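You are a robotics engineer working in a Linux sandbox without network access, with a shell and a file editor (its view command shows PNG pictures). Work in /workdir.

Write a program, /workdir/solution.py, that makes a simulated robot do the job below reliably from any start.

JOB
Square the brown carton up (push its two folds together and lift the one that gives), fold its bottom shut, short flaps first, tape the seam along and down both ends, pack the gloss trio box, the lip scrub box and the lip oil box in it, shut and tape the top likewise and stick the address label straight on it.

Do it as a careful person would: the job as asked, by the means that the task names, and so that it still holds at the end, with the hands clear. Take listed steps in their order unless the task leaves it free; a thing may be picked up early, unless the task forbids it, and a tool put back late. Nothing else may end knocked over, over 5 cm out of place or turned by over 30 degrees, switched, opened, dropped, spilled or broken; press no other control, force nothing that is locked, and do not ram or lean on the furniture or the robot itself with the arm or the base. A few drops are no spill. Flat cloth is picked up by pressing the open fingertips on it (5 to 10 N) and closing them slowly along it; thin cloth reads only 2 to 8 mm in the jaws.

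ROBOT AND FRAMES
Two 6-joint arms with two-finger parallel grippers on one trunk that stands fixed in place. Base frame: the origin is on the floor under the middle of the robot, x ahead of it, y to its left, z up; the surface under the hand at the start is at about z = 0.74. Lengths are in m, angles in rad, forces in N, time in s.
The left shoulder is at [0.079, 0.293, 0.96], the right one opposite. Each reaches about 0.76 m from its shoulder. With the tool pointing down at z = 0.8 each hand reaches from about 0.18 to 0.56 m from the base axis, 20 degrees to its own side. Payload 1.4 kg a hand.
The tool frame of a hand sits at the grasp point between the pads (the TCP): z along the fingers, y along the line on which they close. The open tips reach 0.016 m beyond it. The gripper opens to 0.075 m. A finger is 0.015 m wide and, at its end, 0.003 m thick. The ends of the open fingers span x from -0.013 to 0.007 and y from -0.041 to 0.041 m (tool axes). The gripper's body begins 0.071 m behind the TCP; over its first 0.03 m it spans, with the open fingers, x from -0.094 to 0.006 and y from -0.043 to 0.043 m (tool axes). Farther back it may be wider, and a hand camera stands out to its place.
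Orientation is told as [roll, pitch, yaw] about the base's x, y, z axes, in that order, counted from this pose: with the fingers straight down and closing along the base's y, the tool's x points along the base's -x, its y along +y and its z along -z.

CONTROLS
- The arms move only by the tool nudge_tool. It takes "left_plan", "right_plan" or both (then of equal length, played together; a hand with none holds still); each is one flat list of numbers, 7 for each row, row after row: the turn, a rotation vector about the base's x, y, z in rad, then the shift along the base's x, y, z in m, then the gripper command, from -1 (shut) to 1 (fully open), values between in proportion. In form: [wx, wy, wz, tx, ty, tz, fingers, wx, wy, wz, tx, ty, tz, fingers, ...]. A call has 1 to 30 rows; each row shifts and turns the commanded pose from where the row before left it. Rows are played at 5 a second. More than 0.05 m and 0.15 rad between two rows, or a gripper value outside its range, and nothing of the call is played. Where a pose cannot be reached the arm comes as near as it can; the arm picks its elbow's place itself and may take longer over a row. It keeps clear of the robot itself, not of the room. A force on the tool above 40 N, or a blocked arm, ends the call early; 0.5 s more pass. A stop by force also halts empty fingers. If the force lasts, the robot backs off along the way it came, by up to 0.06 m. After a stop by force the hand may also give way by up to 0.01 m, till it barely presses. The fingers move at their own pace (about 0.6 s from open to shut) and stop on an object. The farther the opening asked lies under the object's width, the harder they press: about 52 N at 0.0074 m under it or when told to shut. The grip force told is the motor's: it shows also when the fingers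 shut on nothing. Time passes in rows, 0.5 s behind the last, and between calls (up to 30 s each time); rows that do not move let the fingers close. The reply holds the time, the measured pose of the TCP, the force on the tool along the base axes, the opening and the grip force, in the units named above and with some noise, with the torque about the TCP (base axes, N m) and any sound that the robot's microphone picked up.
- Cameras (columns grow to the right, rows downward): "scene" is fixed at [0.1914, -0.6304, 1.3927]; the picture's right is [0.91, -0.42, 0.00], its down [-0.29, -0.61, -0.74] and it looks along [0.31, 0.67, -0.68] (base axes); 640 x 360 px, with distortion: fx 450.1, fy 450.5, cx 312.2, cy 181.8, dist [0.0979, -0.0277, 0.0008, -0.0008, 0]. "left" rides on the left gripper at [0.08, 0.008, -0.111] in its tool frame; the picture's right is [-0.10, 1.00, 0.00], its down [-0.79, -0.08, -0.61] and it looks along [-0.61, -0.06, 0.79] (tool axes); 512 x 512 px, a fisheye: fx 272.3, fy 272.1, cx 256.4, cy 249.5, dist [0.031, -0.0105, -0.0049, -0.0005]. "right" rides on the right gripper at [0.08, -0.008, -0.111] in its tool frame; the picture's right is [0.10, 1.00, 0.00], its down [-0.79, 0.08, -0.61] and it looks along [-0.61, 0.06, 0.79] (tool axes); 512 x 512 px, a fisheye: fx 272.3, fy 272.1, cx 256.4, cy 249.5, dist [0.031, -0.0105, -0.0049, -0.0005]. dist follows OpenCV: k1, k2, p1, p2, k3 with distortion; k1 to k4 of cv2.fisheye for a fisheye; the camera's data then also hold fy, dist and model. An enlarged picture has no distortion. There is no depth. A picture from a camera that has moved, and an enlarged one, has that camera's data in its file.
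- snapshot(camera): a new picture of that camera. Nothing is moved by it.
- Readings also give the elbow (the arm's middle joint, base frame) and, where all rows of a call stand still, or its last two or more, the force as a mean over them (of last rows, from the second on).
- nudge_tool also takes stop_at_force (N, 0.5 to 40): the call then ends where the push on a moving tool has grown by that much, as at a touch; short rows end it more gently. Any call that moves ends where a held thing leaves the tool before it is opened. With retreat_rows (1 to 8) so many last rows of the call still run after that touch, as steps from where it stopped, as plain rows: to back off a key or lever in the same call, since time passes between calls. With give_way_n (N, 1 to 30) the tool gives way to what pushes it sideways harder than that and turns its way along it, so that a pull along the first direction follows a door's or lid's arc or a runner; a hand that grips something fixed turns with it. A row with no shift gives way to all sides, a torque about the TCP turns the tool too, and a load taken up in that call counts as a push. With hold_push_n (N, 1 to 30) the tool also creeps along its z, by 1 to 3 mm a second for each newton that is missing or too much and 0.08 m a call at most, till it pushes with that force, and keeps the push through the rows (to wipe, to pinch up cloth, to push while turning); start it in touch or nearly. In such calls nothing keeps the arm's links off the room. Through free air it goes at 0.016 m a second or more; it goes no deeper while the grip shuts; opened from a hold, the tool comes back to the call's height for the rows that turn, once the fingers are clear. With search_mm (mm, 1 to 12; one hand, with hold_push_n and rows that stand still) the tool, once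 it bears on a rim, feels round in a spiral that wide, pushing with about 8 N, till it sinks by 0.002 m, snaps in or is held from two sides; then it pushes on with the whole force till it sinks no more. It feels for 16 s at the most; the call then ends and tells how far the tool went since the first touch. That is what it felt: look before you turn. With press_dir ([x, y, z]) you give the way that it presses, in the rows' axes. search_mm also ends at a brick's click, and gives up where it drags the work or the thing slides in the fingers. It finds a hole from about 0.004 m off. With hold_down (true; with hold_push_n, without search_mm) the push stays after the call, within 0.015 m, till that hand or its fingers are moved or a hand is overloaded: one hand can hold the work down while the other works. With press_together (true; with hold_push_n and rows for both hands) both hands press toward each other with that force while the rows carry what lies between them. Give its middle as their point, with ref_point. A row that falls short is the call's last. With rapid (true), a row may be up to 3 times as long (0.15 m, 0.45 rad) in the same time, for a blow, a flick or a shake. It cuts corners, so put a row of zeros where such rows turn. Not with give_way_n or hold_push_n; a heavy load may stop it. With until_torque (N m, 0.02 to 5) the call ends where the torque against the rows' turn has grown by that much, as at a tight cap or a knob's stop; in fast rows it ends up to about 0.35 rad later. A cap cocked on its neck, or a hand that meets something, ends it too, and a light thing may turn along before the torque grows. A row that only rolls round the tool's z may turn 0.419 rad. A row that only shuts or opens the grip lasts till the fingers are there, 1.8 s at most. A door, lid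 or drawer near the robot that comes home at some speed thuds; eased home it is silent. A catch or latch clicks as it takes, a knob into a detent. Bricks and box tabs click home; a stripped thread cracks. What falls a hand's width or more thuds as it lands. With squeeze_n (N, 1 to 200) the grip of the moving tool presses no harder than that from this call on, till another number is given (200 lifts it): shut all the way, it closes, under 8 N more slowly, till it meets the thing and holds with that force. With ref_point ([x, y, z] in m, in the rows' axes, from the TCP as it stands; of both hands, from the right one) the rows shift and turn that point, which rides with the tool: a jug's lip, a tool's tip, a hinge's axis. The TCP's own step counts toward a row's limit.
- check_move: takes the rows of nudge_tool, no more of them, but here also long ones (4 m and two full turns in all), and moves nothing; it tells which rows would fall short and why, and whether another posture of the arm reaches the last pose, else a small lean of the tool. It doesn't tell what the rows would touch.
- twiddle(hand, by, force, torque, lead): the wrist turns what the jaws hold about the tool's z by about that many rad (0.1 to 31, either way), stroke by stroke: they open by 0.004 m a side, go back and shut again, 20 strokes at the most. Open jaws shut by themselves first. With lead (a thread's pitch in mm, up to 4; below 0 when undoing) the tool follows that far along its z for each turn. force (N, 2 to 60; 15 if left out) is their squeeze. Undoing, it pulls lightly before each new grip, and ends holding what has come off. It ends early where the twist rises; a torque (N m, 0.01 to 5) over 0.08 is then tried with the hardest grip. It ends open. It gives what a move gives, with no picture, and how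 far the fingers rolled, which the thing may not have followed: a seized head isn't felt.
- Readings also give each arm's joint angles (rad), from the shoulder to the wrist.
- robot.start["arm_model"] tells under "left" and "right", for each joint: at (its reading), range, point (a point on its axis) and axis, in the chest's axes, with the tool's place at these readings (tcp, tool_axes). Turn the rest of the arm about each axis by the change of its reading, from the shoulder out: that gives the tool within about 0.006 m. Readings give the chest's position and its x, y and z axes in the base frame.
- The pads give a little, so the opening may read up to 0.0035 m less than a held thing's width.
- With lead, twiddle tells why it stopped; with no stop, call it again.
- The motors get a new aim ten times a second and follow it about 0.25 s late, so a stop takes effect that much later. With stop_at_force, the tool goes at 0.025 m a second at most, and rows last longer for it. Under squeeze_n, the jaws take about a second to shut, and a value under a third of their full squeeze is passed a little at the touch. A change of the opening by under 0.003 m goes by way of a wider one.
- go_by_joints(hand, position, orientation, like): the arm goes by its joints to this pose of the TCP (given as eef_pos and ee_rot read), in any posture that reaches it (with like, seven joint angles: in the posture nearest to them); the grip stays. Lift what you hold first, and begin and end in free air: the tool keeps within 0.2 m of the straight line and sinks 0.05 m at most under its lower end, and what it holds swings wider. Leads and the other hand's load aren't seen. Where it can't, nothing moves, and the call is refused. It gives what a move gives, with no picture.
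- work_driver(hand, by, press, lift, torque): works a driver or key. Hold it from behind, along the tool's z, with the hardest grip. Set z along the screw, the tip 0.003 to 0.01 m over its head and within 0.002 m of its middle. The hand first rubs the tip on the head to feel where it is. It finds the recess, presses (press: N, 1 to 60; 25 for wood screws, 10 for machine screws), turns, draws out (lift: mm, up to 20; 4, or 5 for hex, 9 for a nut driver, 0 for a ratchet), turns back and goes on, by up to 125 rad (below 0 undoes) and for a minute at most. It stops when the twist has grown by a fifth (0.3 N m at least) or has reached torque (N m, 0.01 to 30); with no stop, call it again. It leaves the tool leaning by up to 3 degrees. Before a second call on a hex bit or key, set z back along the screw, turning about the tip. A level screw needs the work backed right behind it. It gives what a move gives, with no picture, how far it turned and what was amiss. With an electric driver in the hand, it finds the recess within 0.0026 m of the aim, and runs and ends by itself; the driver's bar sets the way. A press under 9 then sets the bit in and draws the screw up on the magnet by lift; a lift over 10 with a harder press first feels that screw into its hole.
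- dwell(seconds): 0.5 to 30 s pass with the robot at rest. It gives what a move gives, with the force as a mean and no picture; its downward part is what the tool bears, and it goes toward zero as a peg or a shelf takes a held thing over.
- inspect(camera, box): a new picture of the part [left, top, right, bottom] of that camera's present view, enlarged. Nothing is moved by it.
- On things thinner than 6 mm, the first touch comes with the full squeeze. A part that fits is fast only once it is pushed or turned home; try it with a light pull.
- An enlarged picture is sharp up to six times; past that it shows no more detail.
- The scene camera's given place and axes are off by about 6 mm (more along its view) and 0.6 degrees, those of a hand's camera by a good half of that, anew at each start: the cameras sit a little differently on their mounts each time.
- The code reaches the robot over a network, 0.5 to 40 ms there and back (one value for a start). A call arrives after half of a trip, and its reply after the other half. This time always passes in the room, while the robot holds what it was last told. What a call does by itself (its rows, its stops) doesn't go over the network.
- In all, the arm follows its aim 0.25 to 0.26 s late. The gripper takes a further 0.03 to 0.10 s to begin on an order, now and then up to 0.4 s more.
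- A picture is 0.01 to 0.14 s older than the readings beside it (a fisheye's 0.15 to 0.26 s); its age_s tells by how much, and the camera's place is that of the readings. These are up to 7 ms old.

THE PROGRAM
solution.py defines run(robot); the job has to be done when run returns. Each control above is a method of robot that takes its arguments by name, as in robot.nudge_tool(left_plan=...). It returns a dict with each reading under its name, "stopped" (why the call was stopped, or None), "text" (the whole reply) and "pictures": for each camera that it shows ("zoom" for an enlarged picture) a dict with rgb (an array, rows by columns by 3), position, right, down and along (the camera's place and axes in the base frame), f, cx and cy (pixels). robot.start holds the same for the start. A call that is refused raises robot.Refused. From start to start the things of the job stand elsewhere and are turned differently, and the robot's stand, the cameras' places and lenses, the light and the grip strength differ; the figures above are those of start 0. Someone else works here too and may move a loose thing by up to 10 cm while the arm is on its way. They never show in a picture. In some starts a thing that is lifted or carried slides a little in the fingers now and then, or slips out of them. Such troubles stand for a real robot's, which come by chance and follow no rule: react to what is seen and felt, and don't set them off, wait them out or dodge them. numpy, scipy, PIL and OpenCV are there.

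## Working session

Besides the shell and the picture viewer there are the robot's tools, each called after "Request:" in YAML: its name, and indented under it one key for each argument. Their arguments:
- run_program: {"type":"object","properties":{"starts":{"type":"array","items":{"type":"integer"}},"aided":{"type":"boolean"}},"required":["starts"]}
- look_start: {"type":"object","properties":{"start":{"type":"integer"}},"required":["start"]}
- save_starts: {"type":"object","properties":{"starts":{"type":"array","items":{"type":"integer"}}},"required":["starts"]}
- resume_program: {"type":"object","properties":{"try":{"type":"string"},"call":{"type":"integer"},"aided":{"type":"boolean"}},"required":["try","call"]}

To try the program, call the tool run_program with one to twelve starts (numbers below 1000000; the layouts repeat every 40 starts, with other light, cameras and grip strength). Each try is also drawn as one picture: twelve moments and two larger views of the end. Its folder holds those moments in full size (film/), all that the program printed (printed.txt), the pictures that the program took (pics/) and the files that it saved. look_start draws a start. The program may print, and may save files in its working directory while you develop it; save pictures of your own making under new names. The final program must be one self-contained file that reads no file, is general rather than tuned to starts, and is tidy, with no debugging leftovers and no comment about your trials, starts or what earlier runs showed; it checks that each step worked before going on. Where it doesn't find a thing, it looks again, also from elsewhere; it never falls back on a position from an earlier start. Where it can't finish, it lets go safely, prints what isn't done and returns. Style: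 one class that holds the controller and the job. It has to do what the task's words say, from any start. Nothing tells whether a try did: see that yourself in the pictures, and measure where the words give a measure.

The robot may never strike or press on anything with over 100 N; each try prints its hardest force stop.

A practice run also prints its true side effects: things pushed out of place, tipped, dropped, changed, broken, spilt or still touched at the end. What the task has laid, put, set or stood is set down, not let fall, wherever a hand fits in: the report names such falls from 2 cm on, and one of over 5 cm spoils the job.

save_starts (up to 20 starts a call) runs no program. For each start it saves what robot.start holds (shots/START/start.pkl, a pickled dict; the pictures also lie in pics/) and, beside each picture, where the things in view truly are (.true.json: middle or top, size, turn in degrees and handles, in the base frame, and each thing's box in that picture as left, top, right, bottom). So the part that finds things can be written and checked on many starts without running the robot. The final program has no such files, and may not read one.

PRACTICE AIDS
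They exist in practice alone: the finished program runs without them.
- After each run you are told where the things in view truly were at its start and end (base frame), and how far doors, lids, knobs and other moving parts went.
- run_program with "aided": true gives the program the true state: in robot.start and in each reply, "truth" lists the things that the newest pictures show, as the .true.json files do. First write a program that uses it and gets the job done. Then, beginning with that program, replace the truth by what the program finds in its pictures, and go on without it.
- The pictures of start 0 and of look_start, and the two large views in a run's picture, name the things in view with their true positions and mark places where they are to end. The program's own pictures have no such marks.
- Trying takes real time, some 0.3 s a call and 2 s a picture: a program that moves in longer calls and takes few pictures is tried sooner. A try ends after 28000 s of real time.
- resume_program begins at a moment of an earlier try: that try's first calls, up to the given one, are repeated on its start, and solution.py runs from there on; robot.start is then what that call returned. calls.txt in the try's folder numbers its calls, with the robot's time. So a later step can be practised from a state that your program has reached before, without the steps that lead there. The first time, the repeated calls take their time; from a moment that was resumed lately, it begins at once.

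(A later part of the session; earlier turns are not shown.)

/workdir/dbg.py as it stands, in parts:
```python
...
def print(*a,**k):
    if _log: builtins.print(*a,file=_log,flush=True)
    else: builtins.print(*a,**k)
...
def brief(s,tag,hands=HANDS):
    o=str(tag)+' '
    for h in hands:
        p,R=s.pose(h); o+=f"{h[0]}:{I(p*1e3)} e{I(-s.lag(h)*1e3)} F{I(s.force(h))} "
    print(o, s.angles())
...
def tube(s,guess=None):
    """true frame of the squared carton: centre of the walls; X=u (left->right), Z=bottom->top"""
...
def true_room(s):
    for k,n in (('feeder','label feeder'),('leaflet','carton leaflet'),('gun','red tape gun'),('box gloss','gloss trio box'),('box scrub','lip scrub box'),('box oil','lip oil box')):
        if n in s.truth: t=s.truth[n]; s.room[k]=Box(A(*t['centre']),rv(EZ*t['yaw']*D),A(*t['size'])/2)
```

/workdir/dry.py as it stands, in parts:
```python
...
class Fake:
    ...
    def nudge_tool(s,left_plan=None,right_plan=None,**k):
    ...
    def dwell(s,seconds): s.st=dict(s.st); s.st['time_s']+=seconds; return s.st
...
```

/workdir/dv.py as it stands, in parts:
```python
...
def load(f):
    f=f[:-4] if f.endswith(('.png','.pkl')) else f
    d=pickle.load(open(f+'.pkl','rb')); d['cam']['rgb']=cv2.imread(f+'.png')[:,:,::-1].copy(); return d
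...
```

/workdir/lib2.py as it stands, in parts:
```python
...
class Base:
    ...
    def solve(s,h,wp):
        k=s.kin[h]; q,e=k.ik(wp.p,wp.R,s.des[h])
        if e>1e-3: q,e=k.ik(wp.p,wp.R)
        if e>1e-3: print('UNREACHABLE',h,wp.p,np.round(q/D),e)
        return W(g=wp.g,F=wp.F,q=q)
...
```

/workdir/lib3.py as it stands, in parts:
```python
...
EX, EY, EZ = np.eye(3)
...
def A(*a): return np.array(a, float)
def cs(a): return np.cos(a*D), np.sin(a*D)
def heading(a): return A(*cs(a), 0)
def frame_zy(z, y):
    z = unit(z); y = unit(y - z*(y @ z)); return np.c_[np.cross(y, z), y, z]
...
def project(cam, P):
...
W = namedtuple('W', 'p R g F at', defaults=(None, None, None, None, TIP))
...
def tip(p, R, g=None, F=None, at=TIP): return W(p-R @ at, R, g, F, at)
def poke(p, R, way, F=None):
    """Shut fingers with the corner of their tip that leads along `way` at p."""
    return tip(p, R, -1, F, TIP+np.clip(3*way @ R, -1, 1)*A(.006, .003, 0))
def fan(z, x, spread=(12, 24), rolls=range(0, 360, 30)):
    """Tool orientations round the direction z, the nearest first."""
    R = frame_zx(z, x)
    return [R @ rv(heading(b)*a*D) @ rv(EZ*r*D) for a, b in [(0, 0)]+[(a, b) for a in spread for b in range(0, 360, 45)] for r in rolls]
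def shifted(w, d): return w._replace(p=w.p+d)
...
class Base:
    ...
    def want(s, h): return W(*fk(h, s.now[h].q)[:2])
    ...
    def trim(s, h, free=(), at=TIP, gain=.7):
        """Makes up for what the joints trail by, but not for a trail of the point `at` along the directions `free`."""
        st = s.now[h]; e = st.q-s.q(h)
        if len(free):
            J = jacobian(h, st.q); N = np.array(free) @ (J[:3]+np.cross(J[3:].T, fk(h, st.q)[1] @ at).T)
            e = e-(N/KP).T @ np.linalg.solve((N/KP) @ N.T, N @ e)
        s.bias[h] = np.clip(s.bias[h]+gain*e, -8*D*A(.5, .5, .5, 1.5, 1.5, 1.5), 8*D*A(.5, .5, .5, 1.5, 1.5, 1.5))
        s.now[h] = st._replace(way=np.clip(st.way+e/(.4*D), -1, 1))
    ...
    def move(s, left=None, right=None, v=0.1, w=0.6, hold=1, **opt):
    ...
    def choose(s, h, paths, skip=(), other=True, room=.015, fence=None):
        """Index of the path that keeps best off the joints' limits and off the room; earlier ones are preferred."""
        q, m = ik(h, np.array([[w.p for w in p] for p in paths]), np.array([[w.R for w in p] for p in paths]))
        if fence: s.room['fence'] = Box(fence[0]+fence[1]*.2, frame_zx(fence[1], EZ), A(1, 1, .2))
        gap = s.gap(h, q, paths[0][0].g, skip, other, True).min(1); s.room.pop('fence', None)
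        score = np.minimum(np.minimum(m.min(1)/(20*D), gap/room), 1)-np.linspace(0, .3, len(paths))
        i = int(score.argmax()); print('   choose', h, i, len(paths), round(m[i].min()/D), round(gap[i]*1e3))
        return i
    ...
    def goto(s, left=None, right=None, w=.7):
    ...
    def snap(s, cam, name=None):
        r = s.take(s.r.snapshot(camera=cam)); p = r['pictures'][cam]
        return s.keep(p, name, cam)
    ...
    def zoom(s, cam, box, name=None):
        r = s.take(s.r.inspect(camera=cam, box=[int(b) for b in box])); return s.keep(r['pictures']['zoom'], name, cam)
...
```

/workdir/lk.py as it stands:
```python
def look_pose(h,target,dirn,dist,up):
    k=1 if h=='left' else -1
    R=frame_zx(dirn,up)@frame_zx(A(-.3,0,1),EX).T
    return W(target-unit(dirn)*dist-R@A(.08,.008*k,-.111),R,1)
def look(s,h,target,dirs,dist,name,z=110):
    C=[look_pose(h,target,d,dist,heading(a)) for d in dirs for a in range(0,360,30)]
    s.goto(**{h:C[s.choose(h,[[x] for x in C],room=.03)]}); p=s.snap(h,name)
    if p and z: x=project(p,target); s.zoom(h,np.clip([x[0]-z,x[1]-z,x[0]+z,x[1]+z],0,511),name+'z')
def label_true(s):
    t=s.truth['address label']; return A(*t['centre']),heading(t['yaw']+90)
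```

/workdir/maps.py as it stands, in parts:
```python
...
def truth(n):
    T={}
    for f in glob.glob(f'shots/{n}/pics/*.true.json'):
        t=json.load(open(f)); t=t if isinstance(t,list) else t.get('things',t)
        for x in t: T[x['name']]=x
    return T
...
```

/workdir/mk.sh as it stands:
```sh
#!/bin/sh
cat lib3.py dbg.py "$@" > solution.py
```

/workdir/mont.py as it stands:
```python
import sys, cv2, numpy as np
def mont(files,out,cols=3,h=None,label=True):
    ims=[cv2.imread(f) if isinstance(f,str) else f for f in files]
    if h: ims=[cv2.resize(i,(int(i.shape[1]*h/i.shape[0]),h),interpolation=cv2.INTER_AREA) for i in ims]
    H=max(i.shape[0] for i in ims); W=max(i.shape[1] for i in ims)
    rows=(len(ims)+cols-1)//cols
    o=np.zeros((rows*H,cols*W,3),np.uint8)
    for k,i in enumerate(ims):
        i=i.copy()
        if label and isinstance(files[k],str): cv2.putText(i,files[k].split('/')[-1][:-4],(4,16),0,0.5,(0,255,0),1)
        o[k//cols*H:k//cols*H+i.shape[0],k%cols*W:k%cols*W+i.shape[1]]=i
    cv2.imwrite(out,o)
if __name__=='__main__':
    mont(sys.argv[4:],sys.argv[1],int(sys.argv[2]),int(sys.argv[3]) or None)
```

View /workdir/v/m.png

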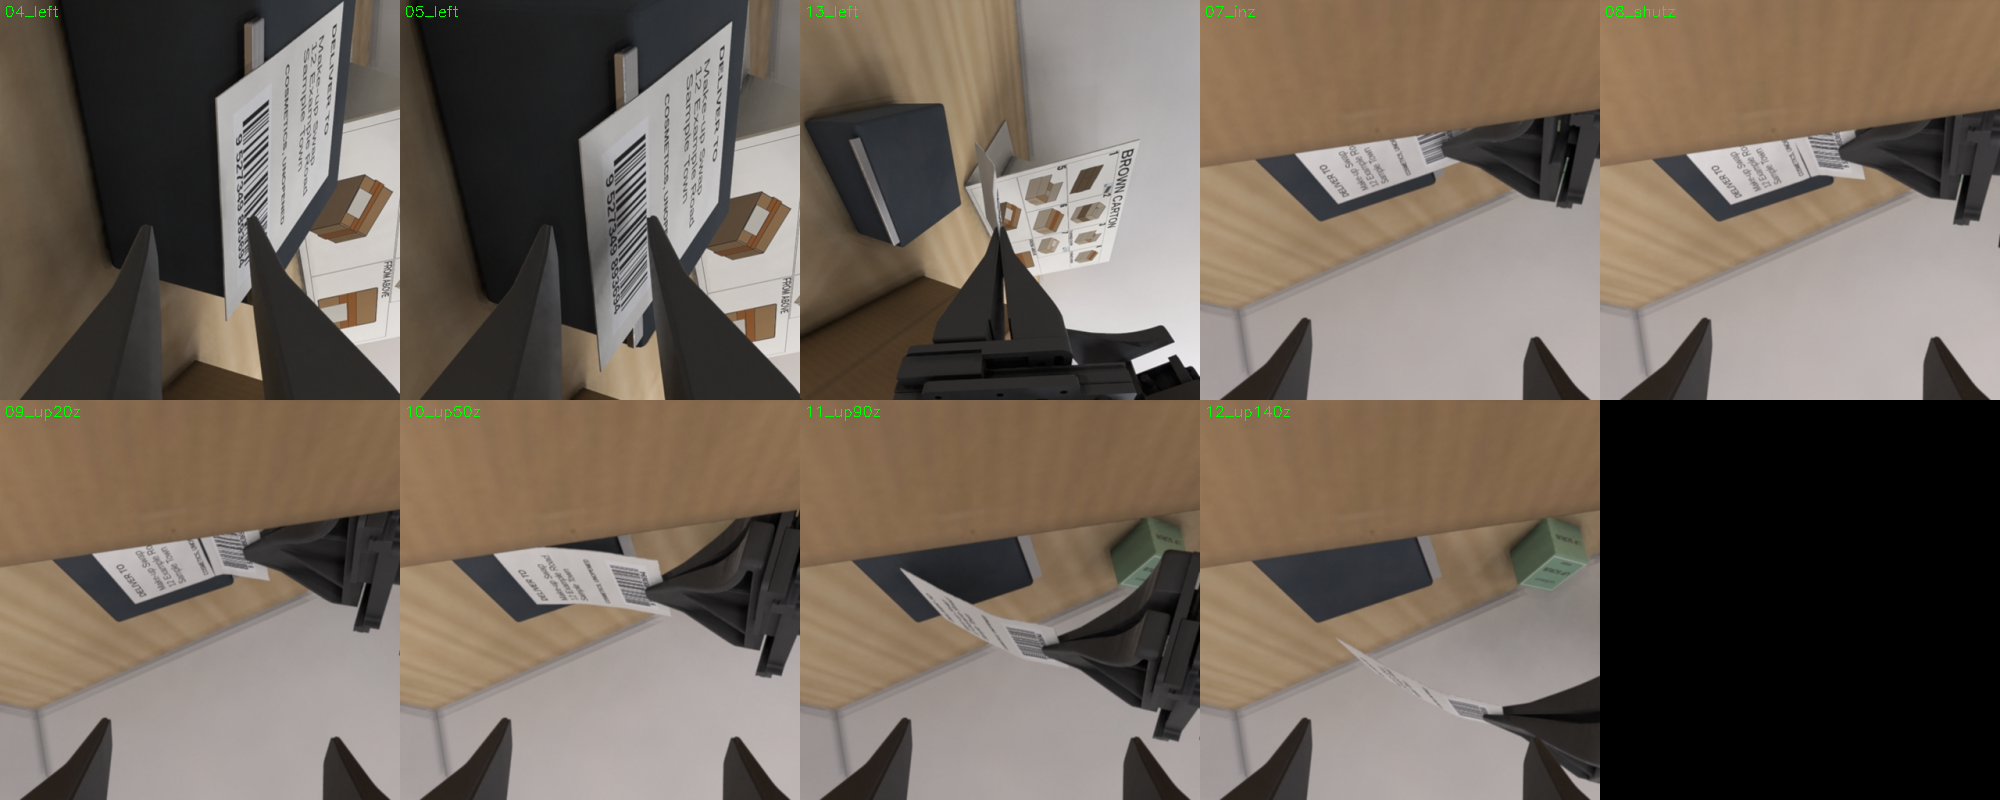

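```bash
cd /workdir; tail -2 runs/041_start26/calls.txt; cat > e18.py <<'E'
def lab(s,tag,h='right',z=None):
    t=s.truth['address label']; print(tag,{k:v for k,v in t.items() if k not in('name','box')},round(s.last['left_grip_width'],4))
def run(robot):
    s=Base(robot); true_room(s)
    c,R=tube(s,(A(.44,-.04,.87),heading(-30))); u=R[:,0]*np.sign(-R[1,0]); f=np.cross(EZ,u); c[2]=.923
    k=np.sign(s.want('left').R[2,1]); R=frame_zy(u*cs(27)[0]-EZ*cs(27)[1],EZ*k); M=c+f*.035; E=M+u*.057
    look(s,'right',M,[f*1-u*.2-EZ*.7,f-u*.4-EZ*.7],.25,'x',0)
    def see(tag,cam='right'):
        if cam=='scene': s.zoom('scene',[230,100,390,220],tag+'z')
        else:
            p=s.snap('right',tag) if 'p2' not in s.mem else None; X=s.mem.setdefault('p2',project(p,M+EZ*.02) if p else A(256,150)); s.zoom('right',np.clip([X[0]-110,X[1]-110,X[0]+110,X[1]+110],0,511),tag+'z')
        lab(s,tag); brief(s,tag,['left'])
    arc=lambda a,r=.099: tip(E-u*r*cs(a)[0]+EZ*(r*cs(a)[1]),R,-1)
    s.move(left=shifted(arc(42),EZ*.05)); s.trim('left'); s.move(left=shifted(arc(42),EZ*.015),v=.04); s.trim('left'); see('over')
    s.move(left=arc(36),v=.03); s.trim('left'); see('touch')
    s.move(left=[arc(25),arc(15,.1)],v=.03); s.trim('left'); see('15')
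    s.move(left=arc(5,.101),v=.03); see('5')
    C=fan(-EZ+f*.5-u*.3,f,(12,24)); P=M+u*.01; Q=C[s.choose('right',[[poke(P+EZ*.04,Q,-EZ),poke(P,Q,-EZ),poke(P+u*.04,Q,-EZ)] for Q in C])]
    s.goto(right=poke(P+EZ*.04,Q,-EZ)); s.move(right=[poke(P,Q,-EZ),poke(P,Q,-EZ,-6*EZ)],v=.04); see('press','scene')
    s.move(left=W(g=-.7),hold=4); see('open','scene')
    w=s.want('left'); s.move(left=shifted(w,-u*.03),v=.02); see('back','scene')
    s.move(left=shifted(w,-u*.06+EZ*.04),v=.05); see('away','scene'); s.snap('left')
E
./mk.sh gn.py ro.py lk.py e18.py; python3 dry.py runs/041_start26/end.pkl | cut -c1-100
```

```text
168 332.8 s inspect
169 332.9 s inspect
restored (np.float64(0.0), '/workdir/runs/041_start26/states3.pkl', 332.8)
   choose right 3 24 20 30
over {'centre': [0.569, 0.163, 0.918], 'size': [0.076, 0.114, 0.0], 'yaw': -102.0, 'tilt': 41, 'foot
touch {'centre': [0.569, 0.163, 0.918], 'size': [0.076, 0.114, 0.0], 'yaw': -102.0, 'tilt': 41, 'foo
15 {'centre': [0.569, 0.163, 0.918], 'size': [0.076, 0.114, 0.0], 'yaw': -102.0, 'tilt': 41, 'foot_t
5 {'centre': [0.569, 0.163, 0.918], 'size': [0.076, 0.114, 0.0], 'yaw': -102.0, 'tilt': 41, 'foot_to
   choose right 10 204 20 19
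press {'centre': [0.569, 0.163, 0.918], 'size': [0.076, 0.114, 0.0], 'yaw': -102.0, 'tilt': 41, 'foo
open {'centre': [0.569, 0.163, 0.918], 'size': [0.076, 0.114, 0.0], 'yaw': -102.0, 'tilt': 41, 'foot
back {'centre': [0.569, 0.163, 0.918], 'size': [0.076, 0.114, 0.0], 'yaw': -102.0, 'tilt': 41, 'foot
away {'centre': [0.569, 0.163, 0.918], 'size': [0.076, 0.114, 0.0], 'yaw': -102.0, 'tilt': 41, 'foot
ok 12 calls 30 s
```

Request:
resume_program:
  try: "041_start26"
  call: 169
  aided: true

```text
start 26: the program ran to its end; ended at 366 s after 23 calls; force stops 0; side effects: parcel label is still touched; picture: runs/042_start26/film.png
truly, at the start (base frame, m): brown carton middle [0.428, -0.116, 0.742], turned -101.0 degrees; gloss trio box middle [0.338, 0.254, 0.753], turned 96.0 degrees; brown carton inside top [0.384, -0.107, 0.823], turned -101.0 degrees; lip scrub box middle [0.483, 0.357, 0.76], turned -58.0 degrees; lip oil box middle [0.317, 0.119, 0.756], turned 109.0 degrees; address label middle [0.579, 0.162, 0.815], turned -103.0 degrees; brown carton left bottom flap middle [0.348, -0.07, 0.748], turned to 0.0 degrees (shut 90.0, open 0.0); brown carton front bottom flap middle [0.338, -0.099, 0.742], turned to 0.0 degrees (shut 90.0, open 0.0); brown carton left wall middle [0.434, -0.086, 0.748], turned to 2.0 degrees (shut 90.0, open 0.0); brown carton back bottom flap middle [0.308, -0.256, 0.751], turned to 0.0 degrees (shut 90.0, open 0.0); brown carton back wall middle [0.398, -0.273, 0.751], turned to 178.0 degrees (shut 90.0, open 0.0); brown carton right bottom flap middle [0.307, -0.286, 0.745], turned to -0.0 degrees (shut 90.0, open 0.0); brown carton left top flap middle [0.52, -0.103, 0.748], turned to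 0.0 degrees (shut 90.0, open 0.0); brown carton front top flap middle [0.518, -0.133, 0.742], turned to 0.0 degrees (shut 90.0, open 0.0); brown carton right wall middle [0.392, -0.303, 0.745], turned to 2.0 degrees (shut 90.0, open 0.0); label feeder middle [0.604, 0.156, 0.777], turned -103.0 degrees
truly, at the end (base frame, m): brown carton middle [0.399, -0.108, 0.871], turned -30.0 degrees; gloss trio box middle [0.338, 0.254, 0.753], turned 96.0 degrees; brown carton inside top [0.44, -0.037, 0.916], turned -30.0 degrees; lip scrub box middle [0.483, 0.357, 0.76], turned -58.0 degrees; lip oil box middle [0.317, 0.119, 0.756], turned 109.0 degrees; address label middle [0.461, -0.007, 0.925], turned -120.0 degrees; brown carton back bottom flap middle [0.466, -0.004, 0.922], turned to 90.2 degrees (shut 90.0, open 0.0); brown carton right bottom flap middle [0.505, -0.073, 0.918], turned to 90.0 degrees (shut 90.0, open 0.0); brown carton front bottom flap middle [0.419, -0.072, 0.922], turned to 90.2 degrees (shut 90.0, open 0.0); brown carton left bottom flap middle [0.38, -0.004, 0.918], turned to 90.2 degrees (shut 90.0, open 0.0); brown carton back wall middle [0.486, 0.031, 0.871], turned to 92.3 degrees (shut 90.0, open 0.0); brown carton left wall middle [0.346, 0.018, 0.871], turned to 87.7 degrees (shut 90.0, open 0.0); brown carton right wall middle [0.539, -0.095, 0.871], turned to 87.7 degrees (shut 90.0, open 0.0); brown carton back top flap middle [0.485, 0.029, 0.78], turned to 2.3 degrees (shut 90.0, open 0.0); brown carton right top flap middle [0.539, -0.095, 0.784], turned to -0.0 degrees (shut 90.0, open 0.0); brown carton front top flap middle [0.398, -0.108, 0.78], turned to -0.6 degrees (shut 90.0, open 0.0)
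truly, parts that move: brown carton left bottom flap turns from 90 (shut) to 0 (open) degrees: 0 at the start, 0 to 90.2 on the way, 90.2 at the end; brown carton front bottom flap turns from 90 (shut) to 0 (open) degrees: 0 at the start, 0 to 90.2 on the way, 90.2 at the end; brown carton left wall turns from 90 (shut) to 0 (open) degrees: 2 at the start, 2 to 87.7 on the way, 87.7 at the end; brown carton back bottom flap turns from 90 (shut) to 0 (open) degrees: 0 at the start, 0 to 90.3 on the way, 90.2 at the end; brown carton back wall turns from 90 (shut) to 0 (open) degrees: 178 at the start, 92.3 to 178 on the way, 92.3 at the end; brown carton right bottom flap turns from 90 (shut) to 0 (open) degrees: -0 at the start, -0 to 90 on the way, 90 at the end; brown carton left top flap turns from 90 (shut) to 0 (open) degrees: 0 at the start, 0 to 0 on the way, -0 at the end; brown carton front top flap turns from 90 (shut) to 0 (open) degrees: 0 at the start, -0.6 to 0 on the way, -0.6 at the end
```

```bash
cd /workdir; R=$(ls -d runs/* | tail -1); tail -n +2 $R/log.txt | cut -c1-160; python3 mont.py v/m.png 4 380 $R/*z.png $R/*left.png
```

```text
   tube 10 443,-40,871 u 86,-52,0 w 0,0,-100 res 2.9
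   choose right 3 24 20 33
over {'centre': [0.472, -0.017, 0.971], 'size': [0.076, 0.114, 0.0], 'yaw': -120.0, 'tilt': 41, 'foot_top_z': [0.935, 1.008]} 0.0004
over l:434,5,1014 e0,0,2 F0,0,3  bbf=90 fbf=90 lbf=90 rbf=90 rw=88
touch {'centre': [0.473, -0.015, 0.953], 'size': [0.076, 0.114, 0.0], 'yaw': -120.0, 'tilt': 32, 'foot_top_z': [0.924, 0.983]} 0.0004
touch l:430,9,989 e1,0,1 F0,1,2  bbf=90 fbf=90 lbf=90 rbf=90 rw=88
15 {'centre': [0.462, -0.009, 0.937], 'size': [0.076, 0.114, 0.0], 'yaw': -121.0, 'tilt': 8, 'foot_top_z': [0.924, 0.949]} 0.0004
15 l:414,17,956 e0,0,0 F1,0,3  bbf=90 fbf=90 lbf=90 rbf=90 rw=88
5 {'centre': [0.462, -0.009, 0.933], 'size': [0.076, 0.114, 0.0], 'yaw': -120.0, 'tilt': 2, 'foot_top_z': [0.924, 0.942]} 0.0004
5 l:413,17,948 e2,-2,10 F2,1,4  bbf=90 fbf=90 lbf=90 rbf=90 rw=88
   choose right 10 204 20 19
press {'centre': [0.462, -0.009, 0.933], 'size': [0.076, 0.114, 0.0], 'yaw': -120.0, 'tilt': 1, 'foot_top_z': [0.924, 0.942]} 0.0004
press l:413,18,948 e2,-2,9 F2,0,3  bbf=90 fbf=90 lbf=90 rbf=90 rw=88
open {'centre': [0.461, -0.007, 0.928], 'size': [0.076, 0.114, 0.0], 'yaw': -120.0, 'tilt': 0, 'foot_top_z': [0.924, 0.933]} 0.0111
open l:412,18,945 e1,-1,7 F1,0,3  bbf=90 fbf=90 lbf=90 rbf=90 rw=88
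back {'centre': [0.46, -0.007, 0.925], 'size': [0.076, 0.114, 0.0], 'yaw': -120.0, 'tilt': 0, 'foot_top_z': [0.924, 0.927]} 0.0112
back l:387,33,946 e1,-2,7 F4,-3,-2  bbf=90 fbf=90 lbf=90 rbf=90 rw=88
away {'centre': [0.461, -0.007, 0.925], 'size': [0.076, 0.114, 0.0], 'yaw': -120.0, 'tilt': 0, 'foot_top_z': [0.924, 0.926]} 0.0112
away l:360,49,982 e0,-2,4 F2,-3,-1  bbf=90 fbf=90 lbf=90 rbf=90 rw=88
```

View /workdir/v/m.png

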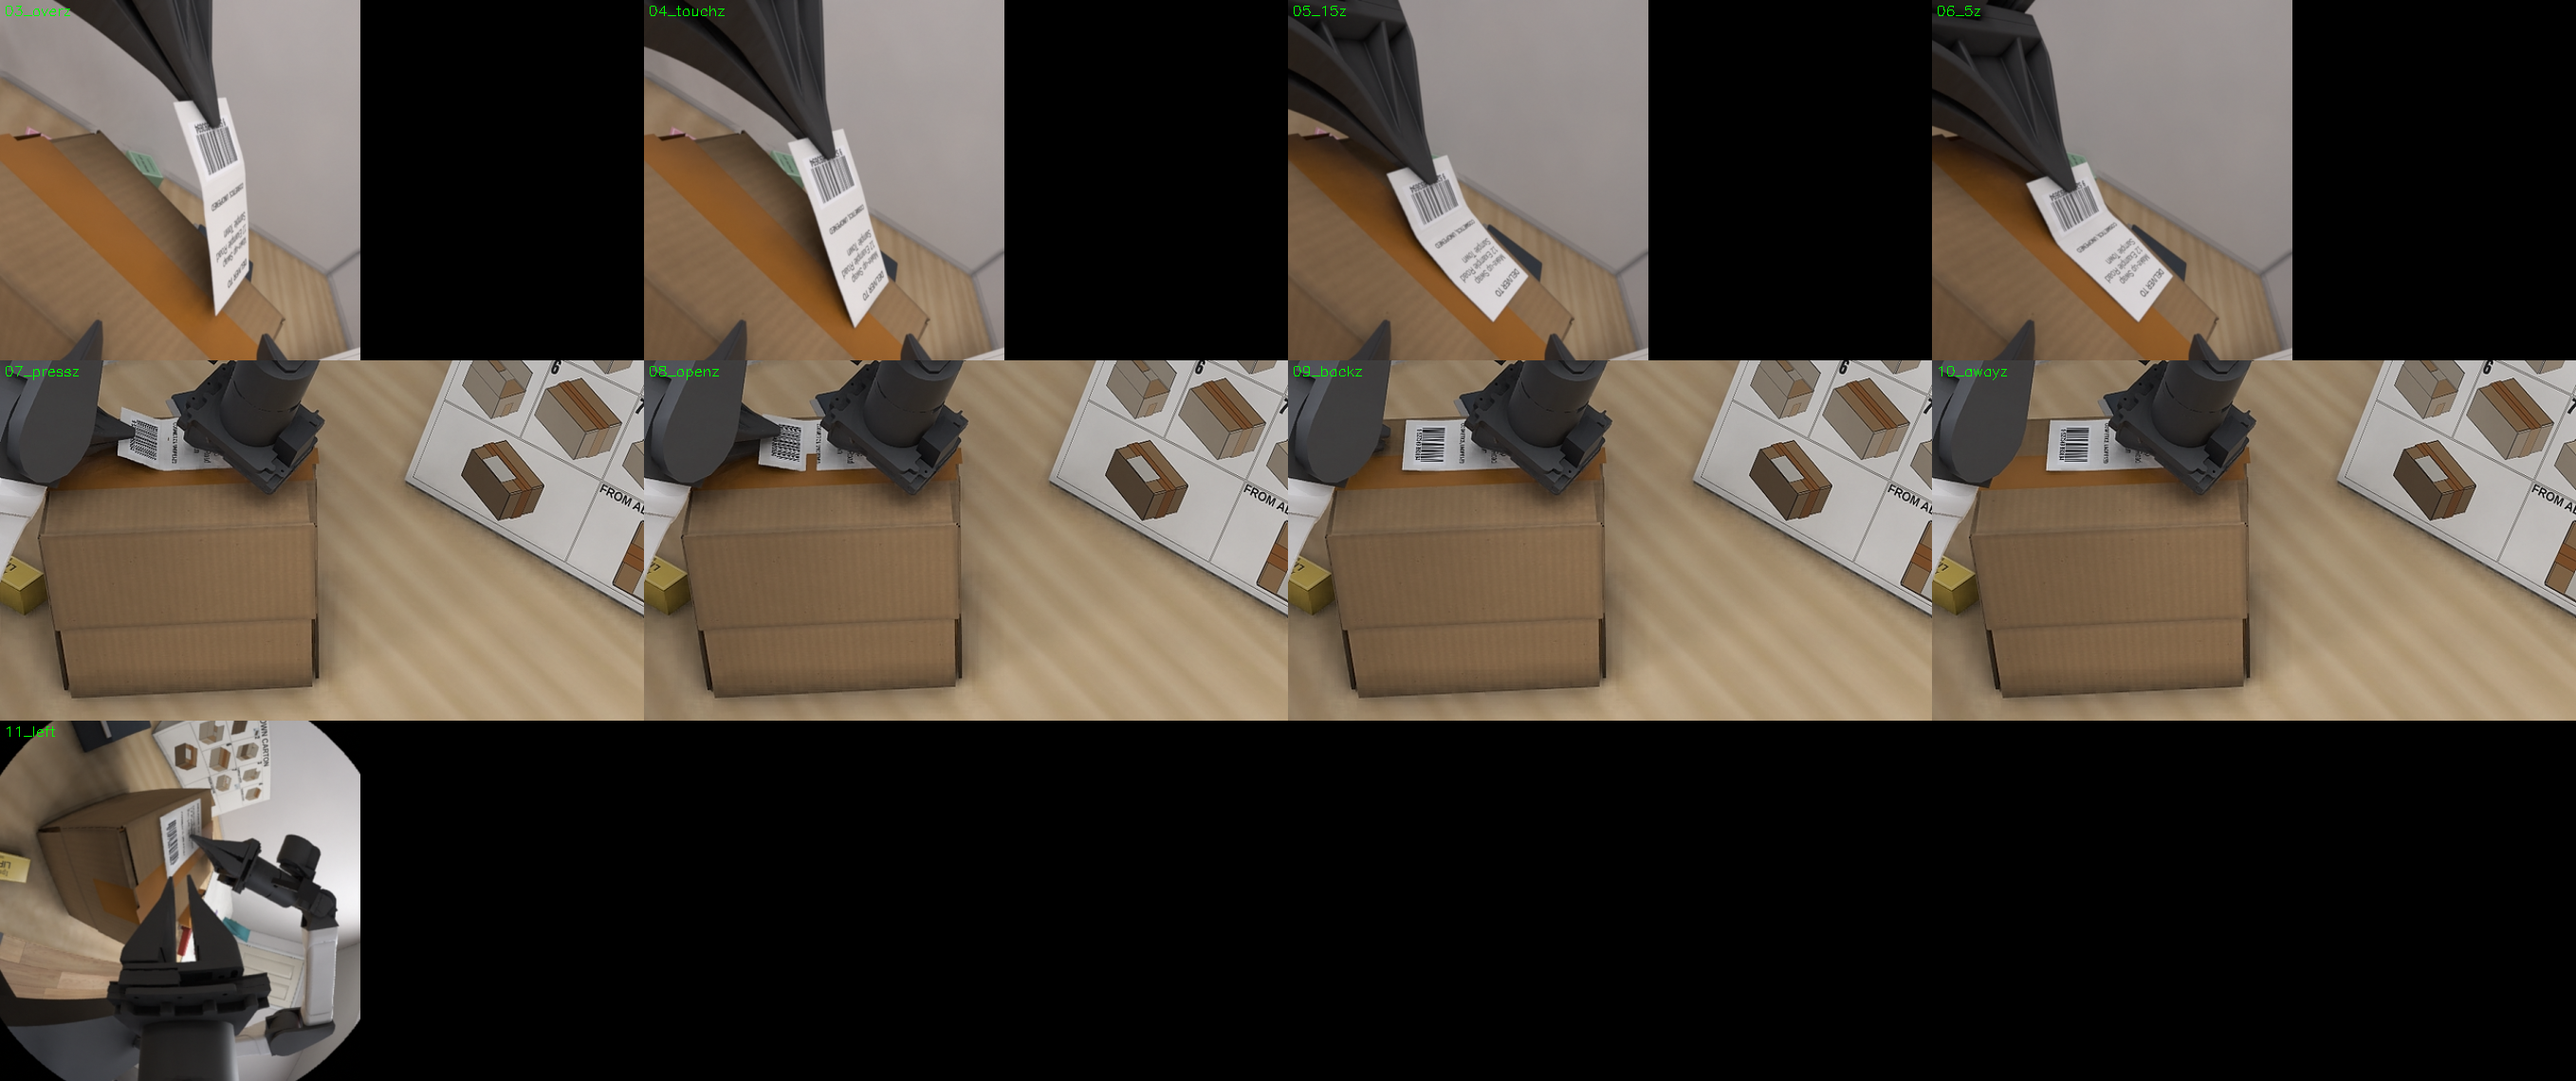

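```bash
cd /workdir
mkdir -p src; cat > src/a_base.py <<'E'
"""Squares up a flat carton, shuts and tapes its bottom, packs three boxes, shuts and tapes its top and labels it.

Lengths are in m. Angles are in degrees, except joint angles and rotation vectors, which are in rad.
"""
from collections import namedtuple

import cv2
import numpy as np
from scipy.ndimage import gaussian_filter1d, maximum_filter1d
from scipy.optimize import least_squares
from scipy.spatial.transform import Rotation

EX, EY, EZ = np.eye(3)
DEG = np.pi / 180
HANDS = ('left', 'right')
OTHER = {'left': 'right', 'right': 'left'}
TABLE = .74


class Trouble(Exception):
    """A step did not go as it should."""


# ---------------------------------------------------------------- geometry

Box = namedtuple('Box', 'c R half')


def vec(*values):
    return np.array(values, float)


def dot(a, b):
    return (a * b).sum(-1)


def length(v):
    return np.linalg.norm(v, axis=-1)


def unit(v):
    return v / (length(v)[..., None] + 1e-12)


def cos(angle):
    return np.cos(angle * DEG)


def sin(angle):
    return np.sin(angle * DEG)


def mix(a, b, angle):
    """The direction a, turned by the angle toward the direction b, which is square to it."""
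    return a * cos(angle) + b * sin(angle)


def heading(angle):
    return mix(EX, EY, angle)


def yaw_of(v):
    return np.arctan2(v[1], v[0]) / DEG


def wrap(angle, period=360):
    return (angle + period / 2) % period - period / 2


def turn(rotation_vector):
    return cv2.Rodrigues(np.asarray(rotation_vector, float))[0]


def turn_of(R):
    return Rotation.from_matrix(R).as_rotvec()


def yawed(angle):
    return turn(EZ * angle * DEG)


def frame_zx(z, x):
    z = unit(z)
    x = unit(x - z * (x @ z))
    return np.c_[x, np.cross(z, x), z]


def frame_zy(z, y):
    return frame_zx(z, np.cross(y, z))


def at_height(p, z):
    return vec(p[0], p[1], z)


def box_gap(box, points):
    d = np.abs((points - box.c) @ box.R) - box.half
    return length(np.maximum(d, 0)) + np.minimum(d.max(-1), 0)


def ball_gap(a, b):
    return (length(a[0][..., :, None, :] - b[0][..., None, :, :]) - a[1][:, None] - b[1]).min((-1, -2))


# ---------------------------------------------------------------- the arms

ROOT = {'left': vec(.06, .3, .96), 'right': vec(.06, -.3, .96)}
SHOULDER, UPPER_ARM, FOREARM, WRIST, HAND, HAND_OFFSET, ELBOW_BEND = .02, .264, .2523, .0739, .1664, .044, 13.76 * DEG
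LIMITS = np.array([[-140, 140], [-88, 118], [14, 175], [-88, 88], [2, 178], [-118, 118]]) * DEG
STIFFNESS = vec(80, 80, 80, 10, 10, 10)
FRICTION = vec(.45, 1.25, .9, 1, .85, .85) * DEG
TIP = vec(0, 0, .016)
LENS = vec(.08, 0, -.111)
FINGER_BALLS = np.array([[0, .002, .011, .005], [-.005, .003, -.003, .008], [-.002, .005, -.02, .008],
                         [-.022, .005, -.022, .009], [-.006, .01, -.042, .012], [-.024, .01, -.042, .012],
                         [-.045, .01, -.045, .012]])
PALM_BALLS = np.array([[x, y, -.072, .018] for x in (-.079, -.044, -.009) for y in (-.028, 0, .028)]
                      + [[-.044, 0, z, .032] for z in (-.11, -.14, -.17)]
                      + [[.035, 0, -.11, .02], [.085, 0, -.12, .024]])
FINGER_ENDS = [0, 1, 2, 3, 7, 8, 9, 10]

# A waypoint: pose of the TCP, grip command, and the force that the tool is to exert at its point `at`.
Way = namedtuple('Way', 'p R grip force at', defaults=(None, None, None, None, TIP))
# A joint target: angles, the side on which each joint's friction lies, the wrench to exert, grip command.
Target = namedtuple('Target', 'q side wrench grip')


def forward(hand, q):
    """Position and axes of the TCP, and a point on and the direction of each joint's axis."""
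    q1, q2, q3, q4, q5, q6 = np.moveaxis(np.asarray(q, float), -1, 0)[..., None]
    out, side = np.cos(q1) * EX + np.sin(q1) * EY, np.cos(q1) * EY - np.sin(q1) * EX

    def lean(angle):
        return np.cos(angle) * EZ + np.sin(angle) * out

    shoulder = ROOT[hand] + SHOULDER * out
    elbow = shoulder + UPPER_ARM * lean(q2)
    wrist = elbow + FOREARM * lean(q2 + q3 - ELBOW_BEND)
    link, up = lean(q2 + q3 + q4), lean(q2 + q3 + q4 - np.pi / 2)
    knuckle = wrist + WRIST * link
    z, across = link * np.sin(q5) + side * np.cos(q5), side * np.sin(q5) - link * np.cos(q5)
    x, y = across * np.sin(q6) - up * np.cos(q6), across * np.cos(q6) + up * np.sin(q6)
    return (knuckle + HAND * z + HAND_OFFSET * x, np.stack([x, y, z], -1),
            np.stack([ROOT[hand] + 0 * out, shoulder, elbow, wrist, knuckle, knuckle], -2),
            np.stack([EZ + 0 * out, side, side, side, -up, z], -2))


def inverse(hand, p, R):
    """Joint angles for a pose, and their least distance from a limit (below 0: out of reach)."""
    x, y, z = R[..., 0], R[..., 1], R[..., 2]
    knuckle = p - HAND * z - HAND_OFFSET * x - ROOT[hand]
    q1 = np.arctan2(knuckle[..., 1], knuckle[..., 0])
    c, s = np.cos(q1)[..., None], np.sin(q1)[..., None]
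    out, side = c * EX + s * EY, c * EY - s * EX
    link = np.arctan2(-z[..., 2], dot(z, out)) + np.pi / 2
    r, t = dot(knuckle, out) - SHOULDER - WRIST * np.sin(link), knuckle[..., 2] - WRIST * np.cos(link)
    stretch = (r * r + t * t - UPPER_ARM ** 2 - FOREARM ** 2) / (2 * UPPER_ARM * FOREARM)
    bend = np.arccos(np.clip(stretch, -1, 1))
    q2 = np.arctan2(r, t) - np.arctan2(FOREARM * np.sin(bend), UPPER_ARM + FOREARM * np.cos(bend))
    q3 = bend + ELBOW_BEND
    up = np.sin(link)[..., None] * EZ - np.cos(link)[..., None] * out
    q = np.stack([q1, q2, q3, link - q2 - q3, np.arccos(np.clip(dot(z, side), -1, 1)),
                  np.arctan2(dot(y, up), -dot(x, up))], -1)
    return q, np.minimum(q - LIMITS[:, 0], LIMITS[:, 1] - q).min(-1) - np.maximum(stretch - 1, 0)


def jacobian(hand, q):
    p, _, points, axes = forward(hand, q)
    return np.vstack([np.cross(axes, p - points).T, axes.T])


def arm_balls(hand, q, grip, held=None):
    """Centres and radii of the balls that cover the hand, the arm and what is held."""
    p, R, points, axes = forward(hand, q)
    finger = FINGER_BALLS + vec(0, .01875 * (grip + 1), 0, 0)
    local = np.vstack([finger, finger * vec(1, -1, 1, 1), PALM_BALLS] + ([] if held is None else [held]))
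    t = np.linspace(.2, 1, 5)[:, None]
    centres = [p[..., None, :] + local[:, :3] @ np.swapaxes(R, -1, -2), points[..., 4:5, :] - .06 * axes[..., 4:5, :]]
    centres += [points[..., i:i + 1, :] * (1 - t) + points[..., i + 1:i + 2, :] * t for i in (2, 1)]
    return np.concatenate(centres, -2), np.r_[local[:, 3], .04, [.042] * 5, [.05] * 5]


def opening(width):
    """The grip command that opens the jaws this wide."""
    return min(width / .0375 - 1, 1)


def tip(p, R, grip=None, force=None, at=TIP):
    """The waypoint that puts the tool's point `at` at p."""
    return Way(p - R @ at, R, grip, force, at)


def poke(p, R, way, force=None):
    """Shut fingers, with the corner of their tip that leads along `way` at p."""
    return tip(p, R, -1, force, TIP + np.clip(3 * way @ R, -1, 1) * vec(.006, .003, 0))


def shifted(way, shift):
    return way._replace(p=way.p + shift)


def fan(z, x, spreads=(12, 24), rolls=range(0, 360, 30)):
    """Tool orientations round the direction z, the nearest first."""
    tilts = [0 * EX] + [heading(way) * spread * DEG for spread in spreads for way in range(0, 360, 45)]
    return [frame_zx(z, x) @ turn(tilt) @ yawed(roll) for tilt in tilts for roll in rolls]


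def pace(rows, gentle_end):
    """The fractions of a stretch that are done after each row."""
    done = np.cumsum([1] * int(np.ceil(rows - .999)) + [.6, .3, .1] if gentle_end and rows > 1.5
                     else [1] * int(np.ceil(rows - 1e-6)))
    return done / done[-1]

E
cat > src/c_move.py <<'E'

class Packer:
    """The controller and the job."""

    def __init__(self, robot):
        self.robot, self.reading = robot, robot.start
        self.rng = np.random.default_rng(0)
        self.zero_error = {h: np.zeros(6) for h in HANDS}
        self.mount_error = {h: np.zeros(6) for h in HANDS}
        self.bias = {h: np.zeros(6) for h in HANDS}
        self.load = {h: (0., TIP) for h in HANDS}
        self.held = {h: None for h in HANDS}
        self.sent, self.target = {}, {}
        for h in HANDS:
            self.take_over(h, opening(self.reading[h + '_grip_width']))
        self.room = {'table': Box(vec(.6, 0, TABLE - .1), np.eye(3), vec(1, 2, .1)),
                     'trunk': Box(vec(-.06, 0, .87), np.eye(3), vec(.2, .2, .025)),
                     'mast': Box(vec(-.1, 0, 1.3), np.eye(3), vec(.06, .06, .5))}
        self.table_outline = self.carton = self.spot = None
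        self.gun = self.gun_home = self.gun_in_hand = self.label = None
        self.boxes = {}

    # ------------------------------------------------------------ moving

    def read_pose(self, h):
        R = Rotation.from_euler('xyz', self.reading[h + '_ee_rot']).as_matrix() * vec(-1, 1, -1)
        return np.array(self.reading[h + '_eef_pos']), R

    def joints(self, h):
        return inverse(h, *self.read_pose(h))[0] + self.zero_error[h]

    def pose(self, h):
        return Way(*forward(h, self.joints(h))[:2])

    def wanted(self, h):
        return Way(*forward(h, self.target[h].q)[:2])

    def lag(self, h, at=TIP):
        """How far the tool's point `at` has still to go to where it is wanted."""
        wanted, pose = self.wanted(h), self.pose(h)
        return wanted.p + wanted.R @ at - pose.p - pose.R @ at

    def width(self, h):
        return self.reading[h + '_grip_width']

    def take_over(self, h, grip):
        """Goes on from where the arm stands."""
        self.sent[h] = self.read_pose(h)
        self.target[h] = Target(self.joints(h), np.zeros(6), np.zeros(6), grip)
        self.bias[h] = np.zeros(6)

    def wait(self, seconds):
        self.reading = self.robot.dwell(seconds=seconds)

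    def command_for(self, h, target):
        """The pose to send so that the soft joints come to rest at the target and exert its wrench."""
        weight, centre = self.load[h]
        wrench = target.wrench + weight * np.r_[EZ, np.cross(forward(h, target.q)[1] @ centre, EZ)]
        q = (target.q - self.zero_error[h] + self.bias[h] + FRICTION * target.side
             + jacobian(h, target.q).T @ wrench / STIFFNESS)
        return forward(h, np.clip(q, LIMITS[:, 0] + .005, LIMITS[:, 1] - .005))[:2]

    def trim(self, h, free=(), at=TIP):
        """Makes up for what the joints trail by, but not for a trail of the point `at` along the directions `free`."""
        target = self.target[h]
        error = target.q - self.joints(h)
        if len(free):
            J = jacobian(h, target.q)
            N = np.array(free) @ (J[:3] + np.cross(J[3:].T, self.wanted(h).R @ at).T)
            error = error - (N / STIFFNESS).T @ np.linalg.solve((N / STIFFNESS) @ N.T, N @ error)
        most = vec(4, 4, 4, 12, 12, 12) * DEG
        self.bias[h] = np.clip(self.bias[h] + .7 * error, -most, most)
        self.target[h] = target._replace(side=np.clip(target.side + error / (.4 * DEG), -1, 1))

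    @staticmethod
    def next_target(before, q, wrench, grip):
        return Target(q, np.clip(before.side + (q - before.q) / (.15 * DEG), -1, 1), wrench, grip)

    def play(self, targets):
        """Sends a list of joint targets, one for each moving hand in each row."""
        rows, sent = [], {h: self.sent[h] for h in targets[0]}
        for target in targets:
            step = {}
            for h in sent:
                p, R = self.command_for(h, target[h])
                step[h] = np.r_[turn_of(R @ sent[h][1].T), p - sent[h][0]]
            n = int(max(max(length(x[:3]) / .149, length(x[3:]) / .0495) for x in step.values())) + 1
            for _ in range(n):
                sent = {h: (sent[h][0] + x[3:] / n, turn(x[:3] / n) @ sent[h][1]) for h, x in step.items()}
                rows.append(({h: [*map(float, x / n), float(target[h].grip)] for h, x in step.items()}, sent, target))
        for i in range(0, len(rows), 30):
            part = rows[i:i + 30]
            self.reading = self.robot.nudge_tool(**{h + '_plan': [x for row in part for x in row[0][h]] for h in sent})
            self.sent.update(part[-1][1])
            self.target.update(part[-1][2])
            if self.reading['stopped'] or 'out of reach' in self.reading['text']:
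                for h in sent:
                    self.take_over(h, self.target[h].grip)
                raise Trouble(f"a move was stopped ({self.reading['stopped'] or 'out of reach'})")

    def move(self, paths, speed=.1, spin=.6, rest=1):
        """Moves the hands together along straight lines through their waypoints."""
        paths = {h: path if isinstance(path, list) else [path] for h, path in paths.items()}
        now, targets, count = {h: self.target[h] for h in paths}, [], max(map(len, paths.values()))
        for i in range(count):
            stretches, rows = {}, 1
            for h, path in paths.items():
                way, (p0, R0) = path[min(i, len(path) - 1)], forward(h, now[h].q)[:2]
                p, R = p0 if way.p is None else way.p, R0 if way.R is None else way.R
                force = np.zeros(3) if way.force is None else way.force
                start, rotation = p0 + R0 @ way.at, turn_of(R @ R0.T)
                shift, change = p + R @ way.at - start, np.r_[force, np.cross(R @ way.at, force)] - now[h].wrench
                stretches[h] = way, start, shift, R0, rotation, now[h], change
                rows = max(rows, 5 * length(shift) / speed, 5 * length(rotation) / spin, length(change[:3]) / 4)
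            for t in pace(rows, i == count - 1):
                for h, (way, start, shift, R0, rotation, first, change) in stretches.items():
                    R = turn(rotation * t) @ R0
                    q, margin = inverse(h, start + shift * t - R @ way.at, R)
                    if margin < -4 * DEG:
                        raise Trouble(f'the {h} arm cannot reach a place on its way')
                    grip = first.grip if way.grip is None else way.grip
                    now[h] = self.next_target(now[h], q, first.wrench + change * t, grip)
                targets.append(dict(now))
        self.play(targets + targets[-1:] * rest)

    def jaws(self, h, grip):
        self.play([{h: self.target[h]._replace(grip=grip)}] * 5)

    def balls(self, h, q=None, grip=None):
        target = self.target[h]
        return arm_balls(h, target.q if q is None else q, target.grip if grip is None else grip, self.held[h])

    def clearance(self, h, q, grip=None, ignore=(), touching=False, extra=()):
        """Least distance of the arm in the postures q from the room and the other arm."""
        centres, radii = self.balls(h, q, grip)
        if touching:
            radii[FINGER_ENDS] = -1
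        boxes = [box for name, box in self.room.items() if not name.startswith(ignore)] + list(extra)
        gaps = [(box_gap(box, centres) - radii).min(-1) for box in boxes]
        if 'arm' not in ignore:
            gaps.append(ball_gap((centres, radii), self.balls(OTHER[h])) - .01)
        return np.min(gaps, 0)

    def rate(self, h, paths, ignore=(), room=.015, extra=()):
        """For each path: 1 where it keeps well off the joints' limits and the room, below 0 where it does not."""
        q, margin = inverse(h, np.array([[w.p for w in path] for path in paths]),
                            np.array([[w.R for w in path] for path in paths]))
        score = np.minimum(margin.min(1) / (20 * DEG), 1)
        score[np.abs(np.diff(q, axis=1)).max((1, 2), initial=0) > 2.2] = -1
        some = score > 0
        if some.any():
            gap = self.clearance(h, q[some], paths[0][0].grip, ignore, True, extra).min(1)
            score[some] = np.minimum(score[some], gap / room)
        return score

    def choose(self, h, options, path_of, ignore=(), room=.015, extra=()):
        """The option whose path rates best, earlier ones being preferred."""
        score = self.rate(h, [path_of(option) for option in options], ignore, room, extra)
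        best = np.argmax(score - np.linspace(0, .3, len(options)))
        if score[best] < -.3:
            raise Trouble(f'the {h} hand finds no room for its work')
        return options[best]

    def route(self, h, goal, grip):
        """The postures by which the arm gets to the goal and keeps off everything."""
        start, t = self.target[h].q, np.linspace(0, 1, 16)[:, None]
        ends = self.clearance(h, np.array([start, goal]), grip)

        def cost(*via):
            legs = list(zip((start, *via), (*via, goal)))
            q = np.concatenate([a + (b - a) * t for a, b in legs])
            p = forward(h, q)[0]
            need = np.minimum(ends[0] + .3 * length(p - p[0]), ends[1] + .3 * length(p - p[-1])) - .003
            lack = (np.minimum(need, .03) - self.clearance(h, q, grip)).max()
            return max(lack, 0), sum(np.abs(b - a).max() for a, b in legs)

        best, best_via = cost(), []
        for i in range(600):
            if best[0] == 0 and (i == 0 or i > 50):
                break
            if len(best_via) and i % 2:
                around, spread = best_via, .3
            else:
                shares = vec(.5) if i % 4 else vec(.1, .9)
                around, spread = start + (goal - start) * shares[:, None] + vec(0, -.15, -.1, 0, 0, 0), 1
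            via = around + spread * vec(.3, .35, .35, .35, .3, .15) * self.rng.normal(size=around.shape)
            via = np.clip(via, LIMITS[:, 0] + .1, LIMITS[:, 1] - .1)
            tried = cost(*via)
            if tried < best:
                best, best_via = tried, via
        if best[0] > .015:
            raise Trouble(f'the {h} arm finds no free way')
        return [*best_via, goal]

    def go(self, h, way, spin=.9):
        """Takes the hand through free air to the waypoint."""
        goal, margin = inverse(h, way.p, way.R)
        if margin < -2 * DEG:
            raise Trouble(f'the {h} arm cannot reach its place')
        now, targets = self.target[h], []
        grip = now.grip if way.grip is None else way.grip
        self.bias[h] = np.zeros(6)
        for q in self.route(h, goal, max(grip, now.grip)):
            q0 = now.q
            rows = max(5 * (np.abs(q - q0) * vec(1, 1, 1, .8, .8, .7)).max() / spin,
                       length(forward(h, q)[0] - forward(h, q0)[0]) / (.06 * spin), 1)
            for t in pace(rows, q is goal):
                now = self.next_target(now, q0 + (q - q0) * t, np.zeros(6), grip)
                targets.append({h: now})
        self.play(targets + targets[-1:])

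E
python3 - <<'E'
import json,glob
print({t['foot_top_z'][0] for f in glob.glob('/workdir/shots/*/pics/*.true.json') for t in json.load(open(f))['things'] if 'box' in t['name'].split()})
import pickle,numpy as np
S=[pickle.load(open(f'/workdir/shots/{i}/start.pkl','rb')) for i in range(40)]
for h in('left','right'):
    P=np.array([s[h+'_eef_pos'] for s in S]); print(h,P.min(0),P.max(0)); P=np.array([s[h+'_ee_rot'] for s in S]); print(P.min(0),P.max(0))
    L=np.array([[s['pictures'][h][k] for k in('f','fy','cx','cy')]+list(s['pictures'][h]['dist']) for s in S]); print(L.min(0),L.max(0),{s['pictures'][h]['rgb'].shape for s in S},{s['pictures'][h]['model'] for s in S})
print(np.array([s['chest position'] for s in S]).std(0))
E
```

```text
{0.74}
left [0.2578 0.0453 0.9509] [0.3654 0.4215 1.0192]
[-0.028 -0.026 -0.019] [0.016 0.033 0.016]
[ 2.723e+02  2.721e+02  2.564e+02  2.495e+02  3.100e-02 -1.050e-02
 -4.900e-03 -5.000e-04] [ 2.723e+02  2.721e+02  2.564e+02  2.495e+02  3.100e-02 -1.050e-02
 -4.900e-03 -5.000e-04] {(512, 512, 3)} {'fisheye'}
right [ 0.258  -0.2482  0.9542] [ 0.3805 -0.0236  1.0212]
[-0.014 -0.023  0.005] [0.026 0.007 0.021]
[ 2.723e+02  2.721e+02  2.564e+02  2.495e+02  3.100e-02 -1.050e-02
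 -4.900e-03 -5.000e-04] [ 2.723e+02  2.721e+02  2.564e+02  2.495e+02  3.100e-02 -1.050e-02
 -4.900e-03 -5.000e-04] {(512, 512, 3)} {'fisheye'}
[1.06183803e-04 7.33143915e-05 1.26861145e-04]
```

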